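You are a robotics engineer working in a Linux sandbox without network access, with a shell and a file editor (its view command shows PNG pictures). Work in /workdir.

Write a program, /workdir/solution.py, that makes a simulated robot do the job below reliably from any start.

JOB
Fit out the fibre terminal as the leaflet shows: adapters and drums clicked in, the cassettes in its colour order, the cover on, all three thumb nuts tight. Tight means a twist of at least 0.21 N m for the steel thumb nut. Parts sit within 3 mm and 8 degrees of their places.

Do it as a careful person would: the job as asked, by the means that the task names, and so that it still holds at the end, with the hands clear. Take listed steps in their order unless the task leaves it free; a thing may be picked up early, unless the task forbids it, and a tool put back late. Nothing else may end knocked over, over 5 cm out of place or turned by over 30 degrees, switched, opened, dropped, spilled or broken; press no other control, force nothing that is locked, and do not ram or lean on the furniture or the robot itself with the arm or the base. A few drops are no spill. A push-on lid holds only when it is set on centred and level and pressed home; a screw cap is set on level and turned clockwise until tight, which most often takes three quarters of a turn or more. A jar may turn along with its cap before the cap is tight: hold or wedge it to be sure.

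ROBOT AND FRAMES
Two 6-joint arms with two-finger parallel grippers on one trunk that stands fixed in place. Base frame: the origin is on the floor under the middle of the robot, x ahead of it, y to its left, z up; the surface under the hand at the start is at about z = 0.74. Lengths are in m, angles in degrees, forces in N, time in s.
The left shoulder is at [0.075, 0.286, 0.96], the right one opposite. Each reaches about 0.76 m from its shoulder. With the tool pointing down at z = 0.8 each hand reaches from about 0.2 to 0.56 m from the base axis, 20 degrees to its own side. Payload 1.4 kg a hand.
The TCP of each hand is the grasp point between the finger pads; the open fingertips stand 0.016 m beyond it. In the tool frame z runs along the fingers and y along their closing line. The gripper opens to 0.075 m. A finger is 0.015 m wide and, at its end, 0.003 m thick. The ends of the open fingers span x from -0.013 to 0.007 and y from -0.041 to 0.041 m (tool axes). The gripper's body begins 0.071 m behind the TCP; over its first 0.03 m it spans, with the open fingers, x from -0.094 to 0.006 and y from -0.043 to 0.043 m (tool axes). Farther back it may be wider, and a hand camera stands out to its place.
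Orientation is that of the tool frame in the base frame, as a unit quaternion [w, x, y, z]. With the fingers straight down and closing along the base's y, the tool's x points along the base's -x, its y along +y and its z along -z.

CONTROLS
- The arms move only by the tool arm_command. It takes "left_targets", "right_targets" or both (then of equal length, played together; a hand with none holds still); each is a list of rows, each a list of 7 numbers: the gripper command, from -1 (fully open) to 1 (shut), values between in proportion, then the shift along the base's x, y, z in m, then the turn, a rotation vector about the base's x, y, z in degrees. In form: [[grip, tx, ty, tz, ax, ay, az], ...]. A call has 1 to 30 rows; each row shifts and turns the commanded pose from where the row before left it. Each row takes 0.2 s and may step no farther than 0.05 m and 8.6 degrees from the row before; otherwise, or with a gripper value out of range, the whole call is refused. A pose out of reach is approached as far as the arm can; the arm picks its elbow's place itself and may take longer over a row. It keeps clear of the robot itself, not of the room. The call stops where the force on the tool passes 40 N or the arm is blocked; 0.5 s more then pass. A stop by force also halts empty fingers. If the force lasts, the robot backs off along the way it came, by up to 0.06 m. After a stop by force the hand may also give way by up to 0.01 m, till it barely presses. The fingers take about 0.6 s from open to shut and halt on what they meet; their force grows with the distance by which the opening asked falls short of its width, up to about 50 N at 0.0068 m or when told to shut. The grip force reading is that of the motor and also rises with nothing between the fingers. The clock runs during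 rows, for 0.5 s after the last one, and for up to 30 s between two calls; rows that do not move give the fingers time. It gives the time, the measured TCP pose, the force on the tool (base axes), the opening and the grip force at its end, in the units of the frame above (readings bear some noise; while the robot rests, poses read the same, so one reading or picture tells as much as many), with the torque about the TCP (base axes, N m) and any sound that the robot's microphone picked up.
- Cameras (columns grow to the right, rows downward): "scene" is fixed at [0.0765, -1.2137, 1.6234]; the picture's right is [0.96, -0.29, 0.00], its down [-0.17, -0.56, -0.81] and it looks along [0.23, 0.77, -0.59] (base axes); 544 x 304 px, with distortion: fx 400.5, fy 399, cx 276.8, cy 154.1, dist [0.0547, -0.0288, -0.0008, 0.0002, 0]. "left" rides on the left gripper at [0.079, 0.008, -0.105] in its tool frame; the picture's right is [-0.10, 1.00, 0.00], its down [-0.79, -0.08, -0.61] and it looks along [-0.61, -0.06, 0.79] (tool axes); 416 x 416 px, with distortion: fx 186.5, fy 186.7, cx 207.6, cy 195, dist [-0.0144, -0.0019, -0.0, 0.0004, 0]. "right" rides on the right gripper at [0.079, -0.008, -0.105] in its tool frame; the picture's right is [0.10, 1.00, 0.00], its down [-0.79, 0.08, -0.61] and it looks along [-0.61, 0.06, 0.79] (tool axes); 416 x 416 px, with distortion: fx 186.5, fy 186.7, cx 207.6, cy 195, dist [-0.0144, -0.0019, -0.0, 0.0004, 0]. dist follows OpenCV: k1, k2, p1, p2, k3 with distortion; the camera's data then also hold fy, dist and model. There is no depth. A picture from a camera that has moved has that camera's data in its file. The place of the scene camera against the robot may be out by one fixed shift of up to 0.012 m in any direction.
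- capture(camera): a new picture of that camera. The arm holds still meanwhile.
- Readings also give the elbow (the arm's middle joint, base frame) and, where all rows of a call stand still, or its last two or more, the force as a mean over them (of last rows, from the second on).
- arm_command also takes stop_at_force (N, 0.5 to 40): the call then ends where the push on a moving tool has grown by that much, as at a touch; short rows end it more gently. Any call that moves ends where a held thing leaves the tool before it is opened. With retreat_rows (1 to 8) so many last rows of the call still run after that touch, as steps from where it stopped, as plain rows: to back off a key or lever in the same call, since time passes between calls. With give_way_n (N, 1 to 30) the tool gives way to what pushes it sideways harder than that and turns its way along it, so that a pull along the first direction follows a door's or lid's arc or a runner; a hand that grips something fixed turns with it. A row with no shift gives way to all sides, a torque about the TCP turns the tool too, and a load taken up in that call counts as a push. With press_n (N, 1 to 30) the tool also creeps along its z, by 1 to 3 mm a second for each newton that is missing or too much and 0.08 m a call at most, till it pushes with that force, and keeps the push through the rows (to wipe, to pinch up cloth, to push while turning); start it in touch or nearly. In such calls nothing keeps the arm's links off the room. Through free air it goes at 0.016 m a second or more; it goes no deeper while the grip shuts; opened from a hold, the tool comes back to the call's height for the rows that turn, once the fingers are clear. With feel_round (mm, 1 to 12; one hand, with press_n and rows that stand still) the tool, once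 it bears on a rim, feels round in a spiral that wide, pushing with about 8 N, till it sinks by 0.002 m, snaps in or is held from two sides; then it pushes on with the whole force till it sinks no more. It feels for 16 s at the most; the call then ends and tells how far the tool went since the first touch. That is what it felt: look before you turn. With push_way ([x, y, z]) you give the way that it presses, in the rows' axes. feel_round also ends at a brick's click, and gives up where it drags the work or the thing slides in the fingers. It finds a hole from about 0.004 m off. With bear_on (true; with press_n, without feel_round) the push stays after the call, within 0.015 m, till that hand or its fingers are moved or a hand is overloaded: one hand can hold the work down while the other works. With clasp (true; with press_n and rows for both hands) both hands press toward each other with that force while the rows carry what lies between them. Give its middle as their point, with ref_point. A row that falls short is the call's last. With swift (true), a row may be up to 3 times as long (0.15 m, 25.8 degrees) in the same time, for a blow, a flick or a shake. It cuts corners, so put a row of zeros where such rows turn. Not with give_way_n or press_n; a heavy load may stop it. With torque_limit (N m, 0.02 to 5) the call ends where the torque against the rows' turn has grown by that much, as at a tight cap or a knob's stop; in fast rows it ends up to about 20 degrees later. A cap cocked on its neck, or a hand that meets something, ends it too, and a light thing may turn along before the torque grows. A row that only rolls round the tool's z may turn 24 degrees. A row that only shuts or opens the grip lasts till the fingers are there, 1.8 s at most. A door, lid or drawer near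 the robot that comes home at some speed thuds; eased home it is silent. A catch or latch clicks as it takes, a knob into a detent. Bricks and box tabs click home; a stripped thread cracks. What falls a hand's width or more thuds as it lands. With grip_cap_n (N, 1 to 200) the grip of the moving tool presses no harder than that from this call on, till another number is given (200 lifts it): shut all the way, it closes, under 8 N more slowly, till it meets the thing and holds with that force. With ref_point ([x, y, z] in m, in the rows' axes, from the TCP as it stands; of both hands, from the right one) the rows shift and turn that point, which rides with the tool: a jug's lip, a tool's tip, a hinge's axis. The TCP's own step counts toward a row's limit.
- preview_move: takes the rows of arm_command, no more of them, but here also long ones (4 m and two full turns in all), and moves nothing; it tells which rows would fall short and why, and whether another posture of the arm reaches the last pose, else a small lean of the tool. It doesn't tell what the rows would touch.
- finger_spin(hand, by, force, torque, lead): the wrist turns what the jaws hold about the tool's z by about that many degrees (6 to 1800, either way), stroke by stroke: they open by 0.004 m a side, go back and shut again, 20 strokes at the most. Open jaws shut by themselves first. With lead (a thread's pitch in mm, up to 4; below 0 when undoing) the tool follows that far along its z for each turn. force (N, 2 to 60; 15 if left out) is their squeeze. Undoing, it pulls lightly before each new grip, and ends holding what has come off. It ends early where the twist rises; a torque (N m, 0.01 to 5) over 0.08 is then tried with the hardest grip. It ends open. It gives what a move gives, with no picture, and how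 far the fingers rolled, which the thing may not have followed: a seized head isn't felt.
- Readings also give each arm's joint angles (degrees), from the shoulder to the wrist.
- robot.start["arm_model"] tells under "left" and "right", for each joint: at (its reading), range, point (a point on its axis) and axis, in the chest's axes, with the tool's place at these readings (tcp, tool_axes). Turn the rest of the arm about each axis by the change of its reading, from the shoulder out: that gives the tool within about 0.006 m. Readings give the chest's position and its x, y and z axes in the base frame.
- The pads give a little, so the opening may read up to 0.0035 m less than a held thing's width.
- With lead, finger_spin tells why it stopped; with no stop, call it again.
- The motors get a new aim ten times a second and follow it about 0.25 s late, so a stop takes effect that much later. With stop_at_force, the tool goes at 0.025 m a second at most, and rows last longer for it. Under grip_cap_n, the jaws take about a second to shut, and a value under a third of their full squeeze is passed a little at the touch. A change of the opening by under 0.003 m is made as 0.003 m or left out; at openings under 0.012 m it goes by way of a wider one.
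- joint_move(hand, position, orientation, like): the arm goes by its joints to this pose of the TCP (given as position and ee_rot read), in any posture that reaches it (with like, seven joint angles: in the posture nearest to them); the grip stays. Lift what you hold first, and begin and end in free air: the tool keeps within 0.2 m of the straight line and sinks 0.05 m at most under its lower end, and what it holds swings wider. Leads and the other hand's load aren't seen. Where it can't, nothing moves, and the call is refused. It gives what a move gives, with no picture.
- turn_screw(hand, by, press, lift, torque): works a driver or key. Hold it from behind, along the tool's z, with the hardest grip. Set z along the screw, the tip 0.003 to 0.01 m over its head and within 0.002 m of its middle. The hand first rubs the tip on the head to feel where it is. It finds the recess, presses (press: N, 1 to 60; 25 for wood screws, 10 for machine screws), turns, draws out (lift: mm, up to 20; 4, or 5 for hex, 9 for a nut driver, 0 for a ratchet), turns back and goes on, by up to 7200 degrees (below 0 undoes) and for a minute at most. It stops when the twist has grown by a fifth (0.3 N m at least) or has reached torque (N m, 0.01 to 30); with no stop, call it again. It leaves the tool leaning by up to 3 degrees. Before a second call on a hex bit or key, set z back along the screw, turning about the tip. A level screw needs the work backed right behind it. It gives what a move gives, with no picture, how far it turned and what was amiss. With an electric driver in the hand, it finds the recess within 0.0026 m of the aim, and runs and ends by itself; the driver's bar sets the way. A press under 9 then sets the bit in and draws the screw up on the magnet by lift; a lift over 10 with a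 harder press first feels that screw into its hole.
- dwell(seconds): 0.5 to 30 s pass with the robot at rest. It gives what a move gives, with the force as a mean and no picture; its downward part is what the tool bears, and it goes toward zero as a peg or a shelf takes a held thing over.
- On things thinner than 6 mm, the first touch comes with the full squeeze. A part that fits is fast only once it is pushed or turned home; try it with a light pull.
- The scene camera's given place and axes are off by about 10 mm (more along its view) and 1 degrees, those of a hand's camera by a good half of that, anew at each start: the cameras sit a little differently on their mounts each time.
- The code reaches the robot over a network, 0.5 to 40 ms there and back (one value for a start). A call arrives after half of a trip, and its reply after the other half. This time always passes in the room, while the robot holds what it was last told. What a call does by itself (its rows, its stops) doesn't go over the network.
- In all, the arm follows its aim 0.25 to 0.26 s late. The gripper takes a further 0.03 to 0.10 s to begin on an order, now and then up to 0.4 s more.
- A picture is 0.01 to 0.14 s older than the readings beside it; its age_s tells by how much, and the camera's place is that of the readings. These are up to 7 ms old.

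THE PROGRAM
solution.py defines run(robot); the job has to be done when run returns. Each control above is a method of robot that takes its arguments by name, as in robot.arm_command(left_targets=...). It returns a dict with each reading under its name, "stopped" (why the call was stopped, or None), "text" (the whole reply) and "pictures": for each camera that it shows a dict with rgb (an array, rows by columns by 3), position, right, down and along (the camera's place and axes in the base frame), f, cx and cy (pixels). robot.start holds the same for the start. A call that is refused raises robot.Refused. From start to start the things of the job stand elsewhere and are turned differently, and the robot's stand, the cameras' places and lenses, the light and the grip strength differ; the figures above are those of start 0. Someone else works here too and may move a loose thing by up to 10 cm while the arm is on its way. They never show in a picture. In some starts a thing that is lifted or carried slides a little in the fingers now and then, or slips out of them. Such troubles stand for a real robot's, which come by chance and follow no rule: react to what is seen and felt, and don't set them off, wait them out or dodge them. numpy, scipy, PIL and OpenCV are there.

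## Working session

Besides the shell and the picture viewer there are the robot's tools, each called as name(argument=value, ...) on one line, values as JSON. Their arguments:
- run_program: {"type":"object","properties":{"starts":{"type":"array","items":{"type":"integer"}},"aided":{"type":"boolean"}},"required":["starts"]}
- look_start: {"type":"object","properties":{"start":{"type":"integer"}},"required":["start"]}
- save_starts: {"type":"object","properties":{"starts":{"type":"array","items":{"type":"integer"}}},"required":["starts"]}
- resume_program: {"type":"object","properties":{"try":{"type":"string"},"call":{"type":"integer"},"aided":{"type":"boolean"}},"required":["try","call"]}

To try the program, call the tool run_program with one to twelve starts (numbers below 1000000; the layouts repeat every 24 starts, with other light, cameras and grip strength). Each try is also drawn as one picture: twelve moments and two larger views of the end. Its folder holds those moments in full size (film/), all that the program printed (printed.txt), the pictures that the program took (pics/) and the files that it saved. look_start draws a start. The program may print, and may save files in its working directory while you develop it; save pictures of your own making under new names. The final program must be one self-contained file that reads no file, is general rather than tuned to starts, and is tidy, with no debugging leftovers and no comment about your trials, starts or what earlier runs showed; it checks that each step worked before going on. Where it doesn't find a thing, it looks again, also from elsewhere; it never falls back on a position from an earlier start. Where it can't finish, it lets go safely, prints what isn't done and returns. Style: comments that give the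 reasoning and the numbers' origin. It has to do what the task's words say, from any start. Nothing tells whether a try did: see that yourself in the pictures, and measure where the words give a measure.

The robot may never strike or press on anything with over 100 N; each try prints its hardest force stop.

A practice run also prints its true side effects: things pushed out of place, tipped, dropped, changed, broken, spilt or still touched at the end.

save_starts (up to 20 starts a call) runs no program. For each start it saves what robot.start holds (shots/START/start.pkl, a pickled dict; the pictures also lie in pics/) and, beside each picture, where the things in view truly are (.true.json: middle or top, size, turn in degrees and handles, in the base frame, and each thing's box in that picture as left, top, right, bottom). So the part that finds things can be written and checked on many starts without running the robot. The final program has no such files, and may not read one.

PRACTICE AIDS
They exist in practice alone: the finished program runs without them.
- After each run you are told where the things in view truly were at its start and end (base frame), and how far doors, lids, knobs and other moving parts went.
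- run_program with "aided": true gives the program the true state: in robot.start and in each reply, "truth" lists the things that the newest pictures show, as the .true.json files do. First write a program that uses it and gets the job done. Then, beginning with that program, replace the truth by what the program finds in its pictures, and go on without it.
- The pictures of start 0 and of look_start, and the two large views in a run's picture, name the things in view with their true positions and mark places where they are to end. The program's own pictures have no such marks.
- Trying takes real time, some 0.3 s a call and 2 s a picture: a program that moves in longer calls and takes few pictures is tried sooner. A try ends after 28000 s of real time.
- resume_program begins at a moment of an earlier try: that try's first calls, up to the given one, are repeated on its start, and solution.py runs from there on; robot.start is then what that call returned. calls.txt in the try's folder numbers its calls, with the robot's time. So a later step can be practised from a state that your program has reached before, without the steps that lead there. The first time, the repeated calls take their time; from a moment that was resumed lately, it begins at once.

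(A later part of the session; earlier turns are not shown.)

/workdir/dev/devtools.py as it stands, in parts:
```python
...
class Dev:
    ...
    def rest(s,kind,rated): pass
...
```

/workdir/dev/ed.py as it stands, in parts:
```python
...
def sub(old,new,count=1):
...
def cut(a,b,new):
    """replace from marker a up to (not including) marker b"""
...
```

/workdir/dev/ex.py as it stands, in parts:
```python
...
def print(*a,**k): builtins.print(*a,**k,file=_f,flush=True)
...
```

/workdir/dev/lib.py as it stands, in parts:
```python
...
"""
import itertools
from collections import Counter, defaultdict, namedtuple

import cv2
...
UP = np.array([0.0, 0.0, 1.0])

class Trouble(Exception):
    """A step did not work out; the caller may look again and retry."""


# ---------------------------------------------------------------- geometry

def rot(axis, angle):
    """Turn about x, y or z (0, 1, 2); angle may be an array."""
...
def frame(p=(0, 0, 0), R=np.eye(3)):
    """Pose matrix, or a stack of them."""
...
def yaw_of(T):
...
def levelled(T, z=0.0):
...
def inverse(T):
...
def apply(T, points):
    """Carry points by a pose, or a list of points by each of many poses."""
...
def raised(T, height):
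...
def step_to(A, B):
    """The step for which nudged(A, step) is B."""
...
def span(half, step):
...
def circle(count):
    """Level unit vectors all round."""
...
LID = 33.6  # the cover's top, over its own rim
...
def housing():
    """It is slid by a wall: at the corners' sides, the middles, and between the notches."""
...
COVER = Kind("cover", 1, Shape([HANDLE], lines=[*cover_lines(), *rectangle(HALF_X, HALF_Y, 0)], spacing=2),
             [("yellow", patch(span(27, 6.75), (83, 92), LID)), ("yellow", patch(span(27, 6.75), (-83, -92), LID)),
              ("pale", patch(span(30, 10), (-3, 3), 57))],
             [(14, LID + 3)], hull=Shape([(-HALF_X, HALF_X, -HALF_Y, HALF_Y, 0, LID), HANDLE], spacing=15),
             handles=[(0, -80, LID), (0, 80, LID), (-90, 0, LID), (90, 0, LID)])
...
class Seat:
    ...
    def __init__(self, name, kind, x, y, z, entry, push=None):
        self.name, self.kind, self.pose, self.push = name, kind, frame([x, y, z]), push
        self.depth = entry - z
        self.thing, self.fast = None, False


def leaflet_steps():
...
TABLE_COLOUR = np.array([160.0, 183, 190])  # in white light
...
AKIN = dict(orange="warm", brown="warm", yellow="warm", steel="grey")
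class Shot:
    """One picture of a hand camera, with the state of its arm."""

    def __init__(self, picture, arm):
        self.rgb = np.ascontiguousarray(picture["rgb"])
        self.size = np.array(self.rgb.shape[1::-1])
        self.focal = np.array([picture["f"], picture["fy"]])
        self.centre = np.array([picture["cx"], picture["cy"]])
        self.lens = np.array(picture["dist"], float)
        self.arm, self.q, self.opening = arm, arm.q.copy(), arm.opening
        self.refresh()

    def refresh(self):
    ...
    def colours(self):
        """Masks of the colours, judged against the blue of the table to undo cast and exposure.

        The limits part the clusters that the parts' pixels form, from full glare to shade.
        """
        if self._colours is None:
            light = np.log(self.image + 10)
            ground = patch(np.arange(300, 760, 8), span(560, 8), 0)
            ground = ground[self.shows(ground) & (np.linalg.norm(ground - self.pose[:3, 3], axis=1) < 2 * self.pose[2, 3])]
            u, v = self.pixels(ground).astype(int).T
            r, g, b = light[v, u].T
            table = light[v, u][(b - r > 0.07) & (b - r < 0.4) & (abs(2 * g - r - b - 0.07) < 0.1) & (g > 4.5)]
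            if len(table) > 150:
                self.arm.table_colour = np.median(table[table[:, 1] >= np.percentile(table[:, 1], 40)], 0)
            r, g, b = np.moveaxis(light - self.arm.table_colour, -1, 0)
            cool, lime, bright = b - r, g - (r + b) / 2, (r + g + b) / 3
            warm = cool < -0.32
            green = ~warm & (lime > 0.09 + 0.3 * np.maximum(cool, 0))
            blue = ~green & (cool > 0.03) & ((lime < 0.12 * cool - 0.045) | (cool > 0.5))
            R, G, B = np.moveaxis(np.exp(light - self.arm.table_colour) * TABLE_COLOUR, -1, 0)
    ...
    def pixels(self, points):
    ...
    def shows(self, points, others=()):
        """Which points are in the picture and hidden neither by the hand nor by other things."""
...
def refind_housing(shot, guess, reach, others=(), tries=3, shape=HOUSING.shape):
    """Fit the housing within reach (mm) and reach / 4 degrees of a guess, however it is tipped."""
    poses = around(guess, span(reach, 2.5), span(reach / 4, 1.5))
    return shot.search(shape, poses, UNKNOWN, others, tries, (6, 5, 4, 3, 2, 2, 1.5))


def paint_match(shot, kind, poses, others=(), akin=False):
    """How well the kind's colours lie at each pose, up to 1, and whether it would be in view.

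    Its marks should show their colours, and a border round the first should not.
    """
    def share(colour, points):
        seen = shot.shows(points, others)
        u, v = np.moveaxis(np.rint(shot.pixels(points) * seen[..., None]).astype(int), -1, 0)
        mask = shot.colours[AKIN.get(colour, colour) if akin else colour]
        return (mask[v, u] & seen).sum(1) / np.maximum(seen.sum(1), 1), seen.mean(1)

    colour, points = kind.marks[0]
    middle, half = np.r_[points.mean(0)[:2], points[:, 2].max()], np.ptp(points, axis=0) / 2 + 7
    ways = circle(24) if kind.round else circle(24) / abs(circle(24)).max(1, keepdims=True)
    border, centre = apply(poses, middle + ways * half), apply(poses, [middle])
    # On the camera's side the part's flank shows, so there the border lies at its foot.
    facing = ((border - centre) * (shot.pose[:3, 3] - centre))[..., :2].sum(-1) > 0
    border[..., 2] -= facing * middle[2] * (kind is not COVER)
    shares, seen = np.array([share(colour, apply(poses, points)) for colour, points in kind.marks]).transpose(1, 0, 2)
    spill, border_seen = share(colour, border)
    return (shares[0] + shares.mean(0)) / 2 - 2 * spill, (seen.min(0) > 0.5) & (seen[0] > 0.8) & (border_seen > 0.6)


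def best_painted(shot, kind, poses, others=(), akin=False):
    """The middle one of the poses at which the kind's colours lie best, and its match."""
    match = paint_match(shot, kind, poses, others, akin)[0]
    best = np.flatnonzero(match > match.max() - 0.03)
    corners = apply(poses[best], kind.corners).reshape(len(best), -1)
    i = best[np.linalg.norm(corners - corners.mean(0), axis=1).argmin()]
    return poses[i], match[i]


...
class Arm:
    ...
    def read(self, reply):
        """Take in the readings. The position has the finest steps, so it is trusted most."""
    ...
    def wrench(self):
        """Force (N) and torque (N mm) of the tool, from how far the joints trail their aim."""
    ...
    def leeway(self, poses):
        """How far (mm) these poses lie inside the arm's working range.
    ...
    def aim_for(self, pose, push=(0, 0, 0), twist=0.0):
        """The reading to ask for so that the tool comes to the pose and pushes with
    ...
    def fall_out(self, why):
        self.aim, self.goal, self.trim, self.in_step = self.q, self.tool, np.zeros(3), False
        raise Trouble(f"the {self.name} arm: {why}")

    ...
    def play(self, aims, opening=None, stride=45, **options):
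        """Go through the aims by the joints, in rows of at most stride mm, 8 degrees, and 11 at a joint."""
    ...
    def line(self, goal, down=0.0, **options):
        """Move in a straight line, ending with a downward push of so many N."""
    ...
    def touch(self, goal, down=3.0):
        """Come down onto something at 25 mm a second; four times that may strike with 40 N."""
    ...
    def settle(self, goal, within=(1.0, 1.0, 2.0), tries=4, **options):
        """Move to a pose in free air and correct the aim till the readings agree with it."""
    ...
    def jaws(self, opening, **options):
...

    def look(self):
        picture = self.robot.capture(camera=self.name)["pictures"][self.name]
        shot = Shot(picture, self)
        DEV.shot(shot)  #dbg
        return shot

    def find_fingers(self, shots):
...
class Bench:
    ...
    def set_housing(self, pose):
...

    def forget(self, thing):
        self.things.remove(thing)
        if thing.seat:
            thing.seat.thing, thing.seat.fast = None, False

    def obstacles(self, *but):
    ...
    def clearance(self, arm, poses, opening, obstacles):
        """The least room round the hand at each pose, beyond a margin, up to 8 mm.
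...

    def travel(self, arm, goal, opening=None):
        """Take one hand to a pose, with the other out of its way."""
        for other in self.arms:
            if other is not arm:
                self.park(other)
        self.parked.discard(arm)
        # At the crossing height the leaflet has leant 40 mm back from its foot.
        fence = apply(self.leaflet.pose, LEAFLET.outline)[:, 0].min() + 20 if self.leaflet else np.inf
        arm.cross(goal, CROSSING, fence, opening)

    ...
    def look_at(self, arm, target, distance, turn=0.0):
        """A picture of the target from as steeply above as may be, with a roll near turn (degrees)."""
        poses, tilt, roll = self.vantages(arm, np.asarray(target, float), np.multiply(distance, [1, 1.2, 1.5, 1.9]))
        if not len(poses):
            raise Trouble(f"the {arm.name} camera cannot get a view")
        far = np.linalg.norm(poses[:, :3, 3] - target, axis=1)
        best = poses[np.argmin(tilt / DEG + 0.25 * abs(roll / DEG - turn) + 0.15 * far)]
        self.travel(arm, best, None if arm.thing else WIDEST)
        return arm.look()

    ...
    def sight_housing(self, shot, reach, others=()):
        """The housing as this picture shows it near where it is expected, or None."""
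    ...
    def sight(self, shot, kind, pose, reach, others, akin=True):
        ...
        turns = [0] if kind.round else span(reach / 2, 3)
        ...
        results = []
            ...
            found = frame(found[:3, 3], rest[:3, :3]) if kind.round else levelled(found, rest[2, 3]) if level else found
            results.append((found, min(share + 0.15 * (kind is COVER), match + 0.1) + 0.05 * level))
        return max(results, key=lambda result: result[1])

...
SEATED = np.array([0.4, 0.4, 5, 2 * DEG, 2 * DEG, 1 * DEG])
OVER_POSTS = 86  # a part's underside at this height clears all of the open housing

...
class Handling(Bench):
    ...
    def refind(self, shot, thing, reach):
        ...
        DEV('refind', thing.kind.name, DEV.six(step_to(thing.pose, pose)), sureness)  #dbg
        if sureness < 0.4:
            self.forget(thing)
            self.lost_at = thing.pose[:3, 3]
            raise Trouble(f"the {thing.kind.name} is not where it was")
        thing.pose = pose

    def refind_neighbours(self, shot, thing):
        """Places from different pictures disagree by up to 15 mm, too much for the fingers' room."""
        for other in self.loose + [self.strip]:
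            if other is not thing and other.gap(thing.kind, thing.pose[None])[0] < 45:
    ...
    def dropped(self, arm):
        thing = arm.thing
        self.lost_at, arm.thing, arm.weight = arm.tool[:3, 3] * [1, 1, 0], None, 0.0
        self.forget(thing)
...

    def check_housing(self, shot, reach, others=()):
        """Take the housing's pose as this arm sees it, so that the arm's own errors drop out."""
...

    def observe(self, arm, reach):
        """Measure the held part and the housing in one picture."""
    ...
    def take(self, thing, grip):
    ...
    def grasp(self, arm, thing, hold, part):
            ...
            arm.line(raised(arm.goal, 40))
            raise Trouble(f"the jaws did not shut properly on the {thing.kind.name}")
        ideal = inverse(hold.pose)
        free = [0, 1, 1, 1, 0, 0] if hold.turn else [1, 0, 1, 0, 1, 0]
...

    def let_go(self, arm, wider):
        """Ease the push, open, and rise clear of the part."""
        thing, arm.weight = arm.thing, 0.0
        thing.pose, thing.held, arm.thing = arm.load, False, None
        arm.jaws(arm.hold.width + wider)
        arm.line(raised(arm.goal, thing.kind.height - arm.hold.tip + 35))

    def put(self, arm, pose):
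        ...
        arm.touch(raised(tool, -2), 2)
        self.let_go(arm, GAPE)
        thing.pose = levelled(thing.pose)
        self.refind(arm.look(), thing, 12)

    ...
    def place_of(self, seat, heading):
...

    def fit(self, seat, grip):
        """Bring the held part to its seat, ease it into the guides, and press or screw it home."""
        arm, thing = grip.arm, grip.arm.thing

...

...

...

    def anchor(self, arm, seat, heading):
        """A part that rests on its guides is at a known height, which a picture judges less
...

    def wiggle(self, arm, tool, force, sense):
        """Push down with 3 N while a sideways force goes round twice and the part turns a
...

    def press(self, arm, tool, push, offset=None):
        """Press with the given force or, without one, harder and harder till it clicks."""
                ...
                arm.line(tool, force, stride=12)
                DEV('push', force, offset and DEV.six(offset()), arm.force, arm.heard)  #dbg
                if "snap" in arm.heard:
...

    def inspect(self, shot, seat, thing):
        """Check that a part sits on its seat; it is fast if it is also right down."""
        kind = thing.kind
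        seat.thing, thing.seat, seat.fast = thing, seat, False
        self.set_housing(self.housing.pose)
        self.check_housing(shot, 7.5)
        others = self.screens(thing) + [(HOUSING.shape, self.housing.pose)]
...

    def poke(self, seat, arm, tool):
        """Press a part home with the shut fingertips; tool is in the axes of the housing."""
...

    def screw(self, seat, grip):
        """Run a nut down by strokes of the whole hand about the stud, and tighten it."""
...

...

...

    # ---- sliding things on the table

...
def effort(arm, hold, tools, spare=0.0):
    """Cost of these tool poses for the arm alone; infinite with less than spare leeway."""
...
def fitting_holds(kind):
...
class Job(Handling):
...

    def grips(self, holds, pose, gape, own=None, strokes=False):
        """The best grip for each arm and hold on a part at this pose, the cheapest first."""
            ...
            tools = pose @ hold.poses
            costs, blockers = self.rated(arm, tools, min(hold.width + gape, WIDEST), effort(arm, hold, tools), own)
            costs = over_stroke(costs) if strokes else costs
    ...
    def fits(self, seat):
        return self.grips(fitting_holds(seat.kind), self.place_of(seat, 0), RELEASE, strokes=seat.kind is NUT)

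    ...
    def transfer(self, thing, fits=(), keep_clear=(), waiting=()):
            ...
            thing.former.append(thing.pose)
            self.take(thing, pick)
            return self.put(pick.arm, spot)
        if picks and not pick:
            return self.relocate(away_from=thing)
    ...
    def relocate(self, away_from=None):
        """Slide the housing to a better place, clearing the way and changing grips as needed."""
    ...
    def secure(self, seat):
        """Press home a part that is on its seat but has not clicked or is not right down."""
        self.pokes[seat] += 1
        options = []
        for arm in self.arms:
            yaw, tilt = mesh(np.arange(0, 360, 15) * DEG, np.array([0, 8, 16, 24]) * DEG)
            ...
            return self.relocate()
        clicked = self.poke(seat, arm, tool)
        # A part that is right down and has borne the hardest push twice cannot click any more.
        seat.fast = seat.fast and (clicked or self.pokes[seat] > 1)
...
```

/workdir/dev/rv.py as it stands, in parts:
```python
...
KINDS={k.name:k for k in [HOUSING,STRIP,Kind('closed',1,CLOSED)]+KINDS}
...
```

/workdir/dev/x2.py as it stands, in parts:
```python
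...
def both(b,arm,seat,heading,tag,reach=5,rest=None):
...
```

```bash
cd /workdir/dev; export OMP_NUM_THREADS=1 OPENBLAS_NUM_THREADS=1; cat > e2.py <<'EOF'
from ed import *
cut('''    Its marks should show their colours, and a border''','''def best_painted''','''    Its marks should show their colours, and a border round the first should not. The
    part's own flank or rim covers that border either at its top or at its foot, never both.
    """
    def hits(colour, points):
        points = apply(poses, points)
        seen = shot.shows(points, others)
        u, v = np.moveaxis(np.rint(shot.pixels(points) * seen[..., None]).astype(int), -1, 0)
        return np.array([shot.colours[AKIN.get(colour, colour) if akin else colour][v, u] & seen, seen])

    def share(hit, seen):
        return hit.sum(1) / np.maximum(seen.sum(1), 1), seen.mean(1)

    colour, points = kind.marks[0]
    ways = circle(24) if kind.round else circle(24) / abs(circle(24)).max(1, keepdims=True)
    border = (points.mean(0) + ways * (np.ptp(points, axis=0) / 2 + 7)) * [1, 1, 0]
    top, foot = (hits(colour, border + (LID if kind is COVER else z) * UP) for z in (kind.height, 0))
    spill, border_seen = share(top[0] & foot[0], top[1] & foot[1])
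    shares, seen = np.array([share(*hits(colour, points)) for colour, points in kind.marks]).transpose(1, 0, 2)
    return (shares[0] + shares.mean(0)) / 2 - 2 * spill, (seen.min(0) > 0.5) & (seen[0] > 0.8) & (border_seen > 0.5)


''')
sub('''        picture = self.robot.capture(camera=self.name)["pictures"][self.name]
        shot = Shot(picture, self)
''','''        """A picture may be 0.14 s older than its readings, so it only counts with the arm at rest."""
        for _ in range(4):
            before = self.tool
            time.sleep(0.2)
            reply = self.robot.capture(camera=self.name)
            self.read(reply)
            shot = Shot(reply["pictures"][self.name], self)
            DEV.shot(shot)  #dbg
            if np.linalg.norm((self.tool - before)[:3, 3]) < 1.5:
                break
            DEV('still moving', np.linalg.norm((self.tool - before)[:3, 3]))  #dbg
''')
sub('''        DEV.shot(shot)  #dbg
        return shot
''','''        return shot
''')
sub('import itertools\n','import itertools\nimport time\n')
EOF
python e2.py; cd ..; ./build; cd dev; cat > t43.py <<'EOF'
from rv import *; import re
for run in sorted(os.path.basename(p) for p in glob.glob('/workdir/runs/013_start*')):
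    L=open(f'/workdir/runs/{run}/log.txt').read().splitlines(); out=[]
    for l in L:
        m=re.match(r'\[\d+s p(\d+)\] refind ([a-z ]+) \[',l)
        if m:
            s=shot(run,int(m[1])); s.arm.table_colour=np.log(TABLE_COLOUR); k=KINDS[m[2]]; f=[f for f in s.fits if f[0]==m[2] and f[3][0]=='m'][0]
            new=paint_match(s,k,f[1][None],(),True)[0][0]
            if min(new,float(f[3][1:]))<.6: out.append(f'p{m[1]} {m[2][:2]}{m[2][-3:]} s{f[2]:.2f} {f[3]}>{new:.2f}')
    if out: print(run,' | '.join(out[:14]))
EOF
python t43.py; cat t29.py
```

```text
013_start120 p68 thnut s0.87 m0.94>0.00 | p82 thnut s0.76 m0.00>0.00 | p84 thnut s0.76 m0.00>0.00 | p86 thnut s0.75 m0.00>0.00 | p88 thnut s0.71 m0.00>0.00 | p90 thnut s0.76 m0.00>0.00 | p92 thnut s0.69 m0.00>0.00 | p94 thnut s0.72 m0.00>0.00 | p96 thnut s0.72 m0.00>0.00
013_start124 p32 cover s0.53 m0.52>0.52 | p33 cover s0.58 m0.58>0.58 | p43 thnut s0.50 m0.29>0.48
013_start125 p51 ortte s0.81 m0.17>1.00 | p54 ortte s0.80 m0.42>1.00 | p66 grtte s0.75 m0.58>1.00 | p67 grtte s0.83 m0.17>1.00 | p69 grtte s0.77 m0.50>1.00 | p70 grtte s0.79 m0.42>1.00
013_start126 p41 ortte s0.55 m0.33>0.83 | p42 ortte s0.84 m0.17>1.00 | p45 ortte s0.80 m0.42>1.00 | p49 ortte s0.75 m0.58>1.00 | p52 ortte s0.77 m0.50>1.00 | p59 grtte s0.52 m-0.13>-0.04 | p62 grtte s0.79 m0.33>0.88 | p64 grtte s0.51 m-0.42>-0.42 | p69 grtte s0.68 m0.31>0.83 | p71 grtte s0.59 m-0.03>0.30 | p73 grtte s0.60 m-0.08>0.34
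013_start128 p29 cover s0.47 m0.35>0.35
013_start130 p28 grter s0.68 m0.50>0.67 | p29 grter s0.58 m0.33>0.42 | p59 grmet s0.93 m0.42>0.42
013_start131 p45 ortte s0.73 m0.50>1.00 | p51 grtte s0.78 m0.50>1.00 | p52 grtte s0.82 m0.42>0.92 | p65 brtte s0.49 m0.54>0.54 | p66 brtte s0.45 m0.57>0.57 | p68 brtte s0.49 m0.54>0.54 | p70 brtte s0.47 m0.57>0.57 | p78 brtte s0.48 m0.54>0.54
013_start137 p54 thnut s0.28 m0.00>0.00
013_start138 p41 bltte s0.13 m0.00>0.00 | p53 ortte s0.72 m0.36>1.00 | p59 grtte s0.76 m0.50>1.00 | p60 grtte s0.73 m0.25>0.83 | p64 grtte s0.77 m0.50>1.00 | p65 grtte s0.75 m0.25>0.67 | p69 grtte s0.73 m0.50>1.00 | p70 grtte s0.72 m0.25>0.83 | p74 grtte s0.78 m0.58>1.00 | p75 grtte s0.74 m0.33>0.67 | p76 grtte s0.77 m0.42>1.00 | p77 grtte s0.73 m0.33>0.83 | p94 thnut s0.15 m0.13>-0.25 | p98 thnut s0.22 m-0.25>-0.17
013_start139 p39 grtte s0.82 m0.58>1.00 | p46 ortte s0.77 m0.50>1.00 | p53 grtte s0.79 m0.42>1.00
013_start141 p50 bltte s0.04 m0.00>0.00 | p66 ortte s0.68 m0.48>0.92
from sv import *; import time,io
L=pickle.load(open('lab.pkl','rb')); ims=[]; OUT={}
class R: pass
def bench(H,S):
    b=Bench.__new__(Bench); b.housing=Thing(HOUSING,H); b.things=[]; b.fixtures=[Thing(TRUNK,np.eye(4))]; b.strip=b.leaflet=b.table=None; b.parked=set(); return b
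for st in [int(a) for a in sys.argv[1:]] or S011+S007:
    H,T,S=survey(st); b=bench(H,S); DEV.f=io.StringIO(); sc=[]; DEV.stock=lambda k,s,p,v: (sc.append((k,s,True)),su.append((v,k.name))); su=[]; DEV.rest=lambda k,r: sc.extend((k,s,False) for s,p in r)
    t=time.time(); b.map_table(S); b.take_stock(S); t=time.time()-t
    miss=[k.name for k in KINDS.values() if k is not HOUSING for _ in range(k.count-sum(x.kind is k for x in b.things))]; bad=[]
    for k,P,tilt in T:
        c=[x for x in b.things if x.kind is k]; x=min(c,key=lambda x:apart(x.pose,P)) if c else None
        if x is None: continue
        d=apart(x.pose,P); dy=0 if k.round else abs(wrapped(yaw_of(x.pose)-yaw_of(P),np.pi))/DEG; tl=np.degrees(np.arccos(min(1,x.pose[2,2])))
        if d>25 or dy>8 or abs(tl-tilt)>8 or (tilt<3 and abs(x.pose[2,3]-P[2,3])>3): bad.append(f'{k.name}: d{d:.0f} yaw{dy:.0f} z{x.pose[2,3]-P[2,3]:.0f} tilt {tl:.0f}/{tilt}')
    lo=min((s,k.name) for k,s,ok in sc if ok); hi=max([(s,k.name) for k,s,ok in sc if not ok],default=(0,''))
    print(st,f'{t:.0f}s',f'lo {lo[0]:.2f} {lo[1]} hi {hi[0]:.2f} {hi[1]}',f'sure {min(su)[0]:.2f} {min(su)[1]}',miss,bad,flush=True)
    OUT[st]=dict(H=H,table=b.table,strip=b.strip.pose,leaflet=b.leaflet.pose,things=[(x.kind.name,x.pose) for x in b.things])
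    im,xs,ys=mosaic(S)
    for x in b.things+b.fixtures[1:]:
        p=apply(x.pose,x.kind.outline); cv2.polylines(im,[(np.c_[680-p[:,1],860-p[:,0]]/2*8).astype(np.int32)],True,(255,0,0),1,cv2.LINE_AA,3)
    cv2.putText(im,f'{st}',(3,14),0,.45,(255,0,0),1,cv2.LINE_AA); ims.append(im)
pickle.dump(OUT,open(f'stock_{sys.argv[1] if sys.argv[1:] else "all"}.pkl','wb')); save('a',grid(ims[:8],2))
```

```bash
cd /workdir/dev; export OMP_NUM_THREADS=1 OPENBLAS_NUM_THREADS=1; cp stock_96.pkl stock_96.bak; cp stock_1.pkl stock_1.bak; (python t29.py > t29.out 2>&1 &) ; python cm.py 013_start120 68 82 013_start130 59 013_start128 29 013_start124 43 013_start130 29
```

```text
68 [109.9 139.8 157.6]
82 [115.6 133.9 137.8]
59 [143.6 169.6 177.1]
29 [150.6 166.8 170.8]
43 [149.4 178.9 182.7]
29 [154.5 178.8 183.7]
```

View /workdir/v/a.png

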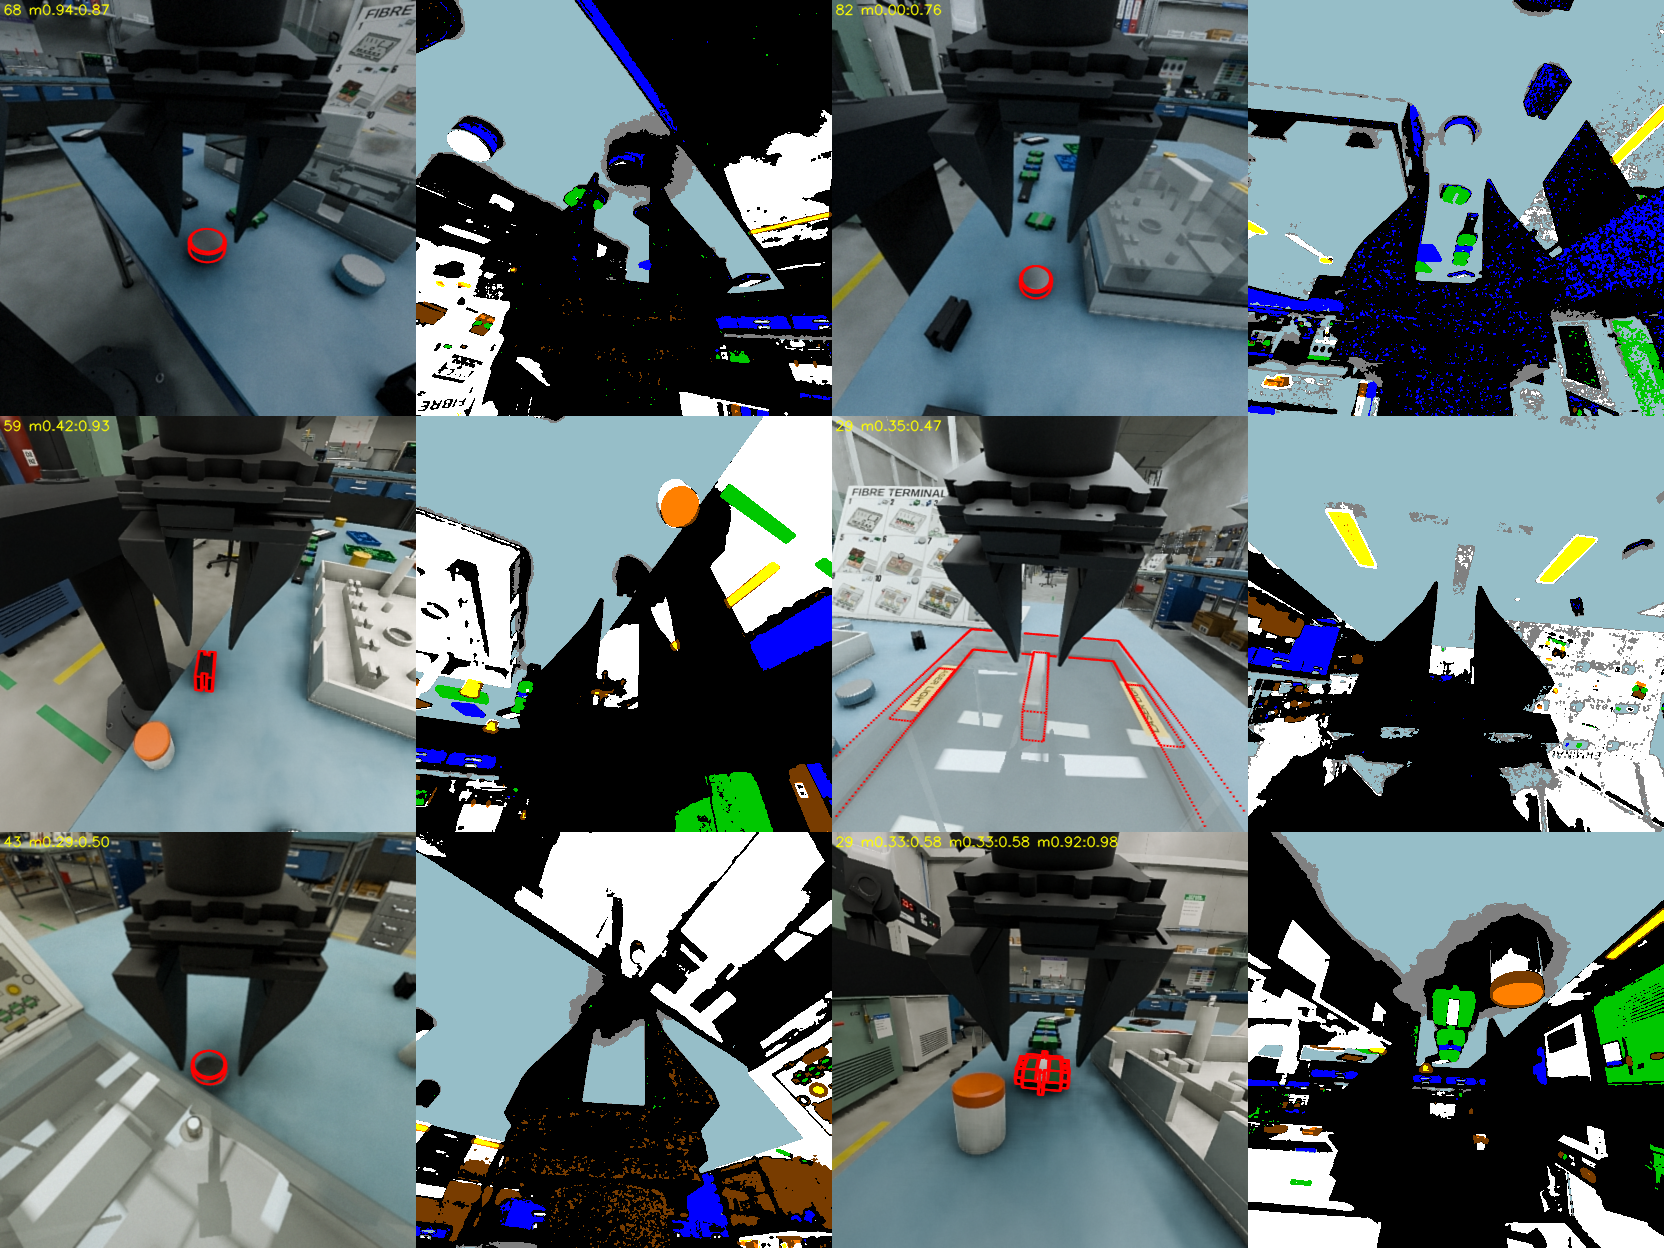

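```bash
cd /workdir/dev; export OMP_NUM_THREADS=1 OPENBLAS_NUM_THREADS=1; cat > e3.py <<'EOF'
from ed import *
import re
sub('''    """One picture of a hand camera, with the state of its arm."""

    def __init__(self, picture, arm):
''','''    """One picture of a hand camera, with the state of its arm and the known things that hide the table."""

    def __init__(self, picture, arm, clutter=()):
        self.clutter = clutter
''')
sub('''            ground = ground[self.shows(ground) & (np.linalg.norm(ground - self.pose[:3, 3], axis=1) < 2 * self.pose[2, 3])]
''','''            ground = ground[np.linalg.norm(ground - self.pose[:3, 3], axis=1) < 2 * self.pose[2, 3]]
            ground = ground[self.shows(ground, self.clutter)]
''')
sub('(b - r < 0.4) &','(b - r < 0.55) &')
sub('''    def look(self):
''','''    def look(self, clutter):
''')
sub('Shot(reply["pictures"][self.name], self)','Shot(reply["pictures"][self.name], self, clutter)')
for p in ('f_bench','g_hands','h_plan'):
    s=open(f'/workdir/src/{p}.py').read(); open(f'/workdir/src/{p}.py','w').write(s.replace('arm.look()','self.look(arm)'))
sub('''    def travel(self, arm, goal''','''    def look(self, arm):
        return arm.look([(t.kind.hull if t.kind is COVER else t.kind.shape, t.pose) for t in self.obstacles()])

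    def travel(self, arm, goal''')
sub('''            results.append((found, min(share + 0.15 * (kind is COVER), match + 0.1) + 0.05 * level))
''','''            # Edges and colours should agree, but very good edges will do alone. The cover's are faint.
            share += 0.15 * (kind is COVER)
            results.append((found, np.clip(match + 0.1, share - 0.3, share) + 0.05 * level))
''')
# ---- fit / nuts
cut('''    def fit(self, seat, grip):
        """Bring''','''    def anchor(''','''    def over(self, seat, grip, height=0.0):
        """The tool pose that has the held part so high over its seat."""
        return raised(self.place_of(seat, grip.heading) @ inverse(grip.arm.grip), height)

    def offset(self, seat, grip):
        return step_to(self.place_of(seat, grip.heading), grip.arm.load)

    def bring(self, seat, grip):
        """Carry the held part to above the housing, and check that it can go down from there."""
        arm, high = grip.arm, max(OVER_POSTS - seat.pose[2, 3], seat.depth + 22)
        self.travel(arm, self.over(seat, grip, high))
        self.observe(arm, 15)
        tool = self.over(seat, grip)
        if arm.leeway(tool) < -6 or self.clearance(arm, tool[None], arm.hold.width, self.obstacles())[0] < -2.5:
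            DEV('cannot', arm.leeway(tool), self.clearance(arm, tool[None], arm.hold.width, self.obstacles())[0])  #dbg
            raise Trouble(f"the {seat.name} cannot be fitted as it is held")
        arm.settle(self.over(seat, grip, high - 8), (2, 2, 3), 2)

    def land(self, seat, grip, aside=0.0):
        """Measure again from just above the guides, and set the part on them, so far aside
        along the tool's x, which pictures judge least well."""
        def tool(height):
            return self.over(seat, grip, seat.depth + height) @ frame([aside, 0, 0])

        grip.arm.settle(tool(6), tries=2)
        self.observe(grip.arm, 5)
        grip.arm.settle(tool(5), tries=2)
        grip.arm.touch(tool(-3))
        DEV('landed', DEV.six(self.offset(seat, grip)), 'depth', seat.depth)  #dbg

    def fit(self, seat, grip):
        """Bring the held part to its seat, ease it into the guides, and press it home."""
        arm, thing = grip.arm, grip.arm.thing

        def height():
            return self.offset(seat, grip)[2]

        self.bring(seat, grip)
        entered = max(seat.depth - 5.5, 2.5)
        for _ in range(5):
            self.land(seat, grip)
            if height() > entered:
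                self.anchor(arm, seat, grip.heading)
            for force, sense in ((1.5, 1), (2.2, -1), (2.9, 1)):
                if height() > entered:
                    self.wiggle(arm, self.over(seat, grip, min(height(), seat.depth) - 3), force, sense)
                    DEV('wiggled', DEV.six(self.offset(seat, grip)))  #dbg
            if height() <= entered:
                self.observe(arm, 2.5)
                DEV('inside', DEV.six(self.offset(seat, grip)))  #dbg
                if height() <= entered + 1.5 and np.hypot(*self.offset(seat, grip)[:2]) < 3:
                    break
        else:
            raise Trouble(f"the {seat.name} does not enter its guides")
        arm.touch(self.over(seat, grip))
        if height() > 3.5 and seat.push:
            self.wiggle(arm, self.over(seat, grip, -4), 2.5, 1)
        clicked = self.press(arm, self.over(seat, grip), seat.push)
        self.let_go(arm, RELEASE)
        self.inspect(self.look(arm), seat, thing)
        seat.fast = seat.fast and clicked

''')
sub('def press(self, arm, tool, push, offset=None):','def press(self, arm, tool, push):')
sub("DEV('push', force, offset and DEV.six(offset()), arm.force, arm.heard)","DEV('push', force, (arm.tool - tool)[:3, 3], arm.force, arm.heard)")
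cut('''    def screw(self, seat, grip):''','''    # ---- sliding things on the table''','''    def stroke(self, seat, grip):
        """The headings about the grip's own that are in reach and clear, in clockwise order."""
        headings = grip.heading - span(105, 7.5) * DEG
        tools = self.place_of(seat, headings) @ grip.hold.pose
        room = self.clearance(grip.arm, tools, grip.hold.width + GAPE, self.obstacles(seat.thing))
        bad = (grip.arm.leeway(tools) < 0) | (room < -0.5)
        middle = len(headings) // 2
        bad[middle - 3:middle + 4] = False
        runs = np.cumsum(bad)
        DEV('stroke', headings[(runs == runs[middle]) & ~bad][[0, -1]] / DEG, grip.heading / DEG, grip.hold.tilt)  #dbg
        return headings[(runs == runs[middle]) & ~bad]

    def twirl(self, seat, arm, headings, pose, down=0.0, **options):
        """Turn the whole hand about the stud; pose is the tool's on the seat, at heading zero."""
        tools = self.place_of(seat, headings) @ pose
        arm.goal = tools[-1]
        arm.play([arm.aim_for(tool, -down * UP) for tool in tools], **options)

    def start_thread(self, seat, grip):
        """Set the held nut on its stud and turn it till a light pull no longer lifts it off."""
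        arm, thing = grip.arm, grip.arm.thing
        headings = self.stroke(seat, grip)[-16:]
        first, last = grip._replace(heading=headings[0]), grip._replace(heading=headings[-1])
        self.bring(seat, first)
        for aside in (0, 0, 1.5, -1.5, 3, -3):
            self.land(seat, first, aside)
            pose = frame([0, 0, seat.depth - 3]) @ inverse(arm.grip) @ frame([aside, 0, 0])
            self.wiggle(arm, self.place_of(seat, headings[0]) @ pose, 1.2, 1)
            self.twirl(seat, arm, headings, pose, 3)
            DEV('turned', DEV.six(self.offset(seat, last)))  #dbg
            # Asking for 14 mm more pulls with 4 N at most, which is less than the housing weighs.
            arm.line(self.over(seat, last, seat.depth + 14))
            self.observe(arm, 5)
            DEV('pulled', DEV.six(self.offset(seat, last)), arm.force, arm.wrench[:3])  #dbg
            if self.offset(seat, last)[2] < seat.depth + 3:
                break
            self.twirl(seat, arm, headings[::-1], raised(pose, 17))
        else:
            raise Trouble(f"the {seat.name} does not take its thread")
        arm.touch(self.over(seat, last, seat.depth - 2), 0)
        self.let_go(arm, GAPE)
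        self.assign(seat, thing)

    def screw(self, seat, grip):
        """Run a nut down, and tighten it. Its thread is 6 mm long, with a pitch of about 1 mm.

        On the way down the jaws squeeze so lightly that they slip when the nut arrives.
        """
        arm, hold = grip.arm, grip.hold
        headings, pose, wide = self.stroke(seat, grip), raised(hold.pose, 2), hold.width + 12

        def surround(heading):
            self.travel(arm, raised(self.place_of(seat, heading) @ pose, 40), wide)
            self.check_housing(self.look(arm), 15)
            arm.settle(self.place_of(seat, heading) @ pose, (1.5, 1.5, 2), 3)

        def turn(headings, squeeze, torque):
            """Whether the twist grew by so much (N m) on the way."""
            arm.jaws(SHUT, grip_cap_n=squeeze)
            if abs(arm.opening - hold.width + 1) > 5:
                arm.jaws(wide)
                self.lose(seat.thing, "is not on its stud")
            try:
                self.twirl(seat, arm, headings, pose, torque_limit=torque)
            except Stopped as stop:
                DEV('turn stopped', stop, yaw_of(inverse(self.place_of(seat, headings[0]) @ pose) @ arm.tool) / DEG)  #dbg
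                return "torque" in str(stop) or "twist" in str(stop)
            finally:
                DEV('turn', squeeze, arm.opening, arm.moment[2], arm.wrench[[0, 1, 2, 5]])  #dbg
                arm.jaws(wide)
            return False

        surround(headings[0])
        for _ in range(int(seat.turns * 2 * np.pi / np.ptp(headings)) + 1):
            if turn(headings, 8, 0.15) or not arm.in_step:
                break
            self.twirl(seat, arm, headings[::-1], pose)
            self.follow_housing(self.look(arm), seat)
        seat.turns = 1
        # Half a degree a row, or the late stop would add much to the twist.
        start = grip.heading + 15 * DEG
        surround(start)
        tight = turn(start - np.arange(30) * 1.0 * DEG, 200, TIGHT)
        DEV.nut(self, seat, grip, surround, turn, start, tight)  #dbg
        arm.line(raised(arm.goal, 35))
        self.inspect(self.look(arm), seat, seat.thing)
        seat.fast = seat.fast and tight

    def follow_housing(self, shot, seat):
        """The housing may creep under the strokes; not every heading shows enough of it."""
        pose = self.sight_housing(shot, 5)
        if pose is not None:
            self.set_housing(pose)
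            DEV.height(self, shot, seat)  #dbg

''')
sub('''class Trouble(Exception):
    """A step did not work out; the caller may look again and retry."""
''','''class Trouble(Exception):
    """A step did not work out; the caller may look again and retry."""


class Stopped(Trouble):
    """The robot has ended a move early."""
''')
sub('raise Trouble(f"the {self.name} arm: {why}")','raise Stopped(f"the {self.name} arm: {why}")')
sub('''        self.thing, self.fast = None, False
''','''        self.thing, self.fast = None, False
        self.turns = 7  # that a nut may still need
''')
sub('OVER_POSTS = 86','TIGHT = 0.3  # N m: the 0.21 asked for, and a margin for the joints\' friction\nOVER_POSTS = 86')
sub('''        if sureness < 0.4:
            self.forget(thing)
            self.lost_at = thing.pose[:3, 3]
            raise Trouble(f"the {thing.kind.name} is not where it was")
        thing.pose = pose
''','''        if sureness < 0.4:
            self.lose(thing, "is not where it was")
        thing.pose = pose

    def lose(self, thing, why):
        self.forget(thing)
        self.lost_at = thing.pose[:3, 3] * [1, 1, 0]
        raise Trouble(f"the {thing.kind.name} {why}")
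''')
cut('''        self.lost_at, arm.thing, arm.weight = arm.tool''','''    def check_housing''','''        thing.pose, arm.thing, arm.weight = arm.load, None, 0.0
        self.lose(thing, "has left the fingers")

''')
sub('''            raise Trouble(f"the jaws did not shut properly on the {thing.kind.name}")
''','''            self.lose(thing, "was not gripped properly")
''')
sub('''        seat.thing, thing.seat, seat.fast = thing, seat, False
        self.set_housing(self.housing.pose)
''','''        self.assign(seat, thing)
''')
sub('''    def forget(self, thing):
''','''    def assign(self, seat, thing):
        seat.thing, seat.fast, thing.seat, thing.pose = thing, False, seat, self.housing.pose @ seat.pose

    def forget(self, thing):
''')
sub('''        self.take(thing, pick)
        self.fit(seat, fit)
''','''        self.take(thing, pick)
        (self.start_thread if seat.kind is NUT else self.fit)(seat, fit)
''')
sub('''        self.pokes[seat] += 1
        options = []
''','''        if seat.kind is NUT:
            fits = [fit for fit in self.fits(seat) if not fit.blockers]
            return self.screw(seat, fits[0]) if fits else self.relocate()
        options = []
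''')
sub('''        clicked = self.poke(seat, arm, tool)
''','''        self.pokes[seat] += 1
        clicked = self.poke(seat, arm, tool)
''')
sub('''    def grips(self, holds, pose, gape, own=None, strokes=False):''','''    def grips(self, holds, pose, gape, own=None, strokes=False, ignored=()):''')
sub('effort(arm, hold, tools), own)','effort(arm, hold, tools), own, ignored)')
sub('''        return self.grips(fitting_holds(seat.kind), self.place_of(seat, 0), RELEASE, strokes=seat.kind is NUT)''',
'''        return self.grips(fitting_holds(seat.kind), self.place_of(seat, 0), RELEASE, None, seat.kind is NUT, [seat.thing])''')
sub('''        thing.pose, thing.held, arm.thing = arm.load, False, None
''','''        thing.pose, thing.held, arm.thing = levelled(arm.load), False, None
''')
sub('''        self.let_go(arm, GAPE)
        thing.pose = levelled(thing.pose)
''','''        self.let_go(arm, GAPE)
''')
EOF
python e3.py; cd ..; ./build; sed -n 1,12p runs/013_start125/calls.txt; cat dev/t29.out
```

```text
1 2.2 s arm_command
2 5.5 s arm_command
3 5.6 s capture
4 10.8 s arm_command
5 10.8 s capture
6 13.8 s arm_command
7 13.8 s capture
8 16.0 s arm_command
9 16.0 s capture
10 18.5 s arm_command
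11 18.6 s capture
12 24.5 s arm_command
96 23s lo 0.70 orange cassette hi 0.72 capsule sure 0.72 brown cassette ['strip', 'closed'] []
99 24s lo 0.53 brown cassette hi 0.71 capsule sure 0.75 capsule ['strip', 'closed'] ['green adapter: d7 yaw0 z10 tilt 0/15']
```

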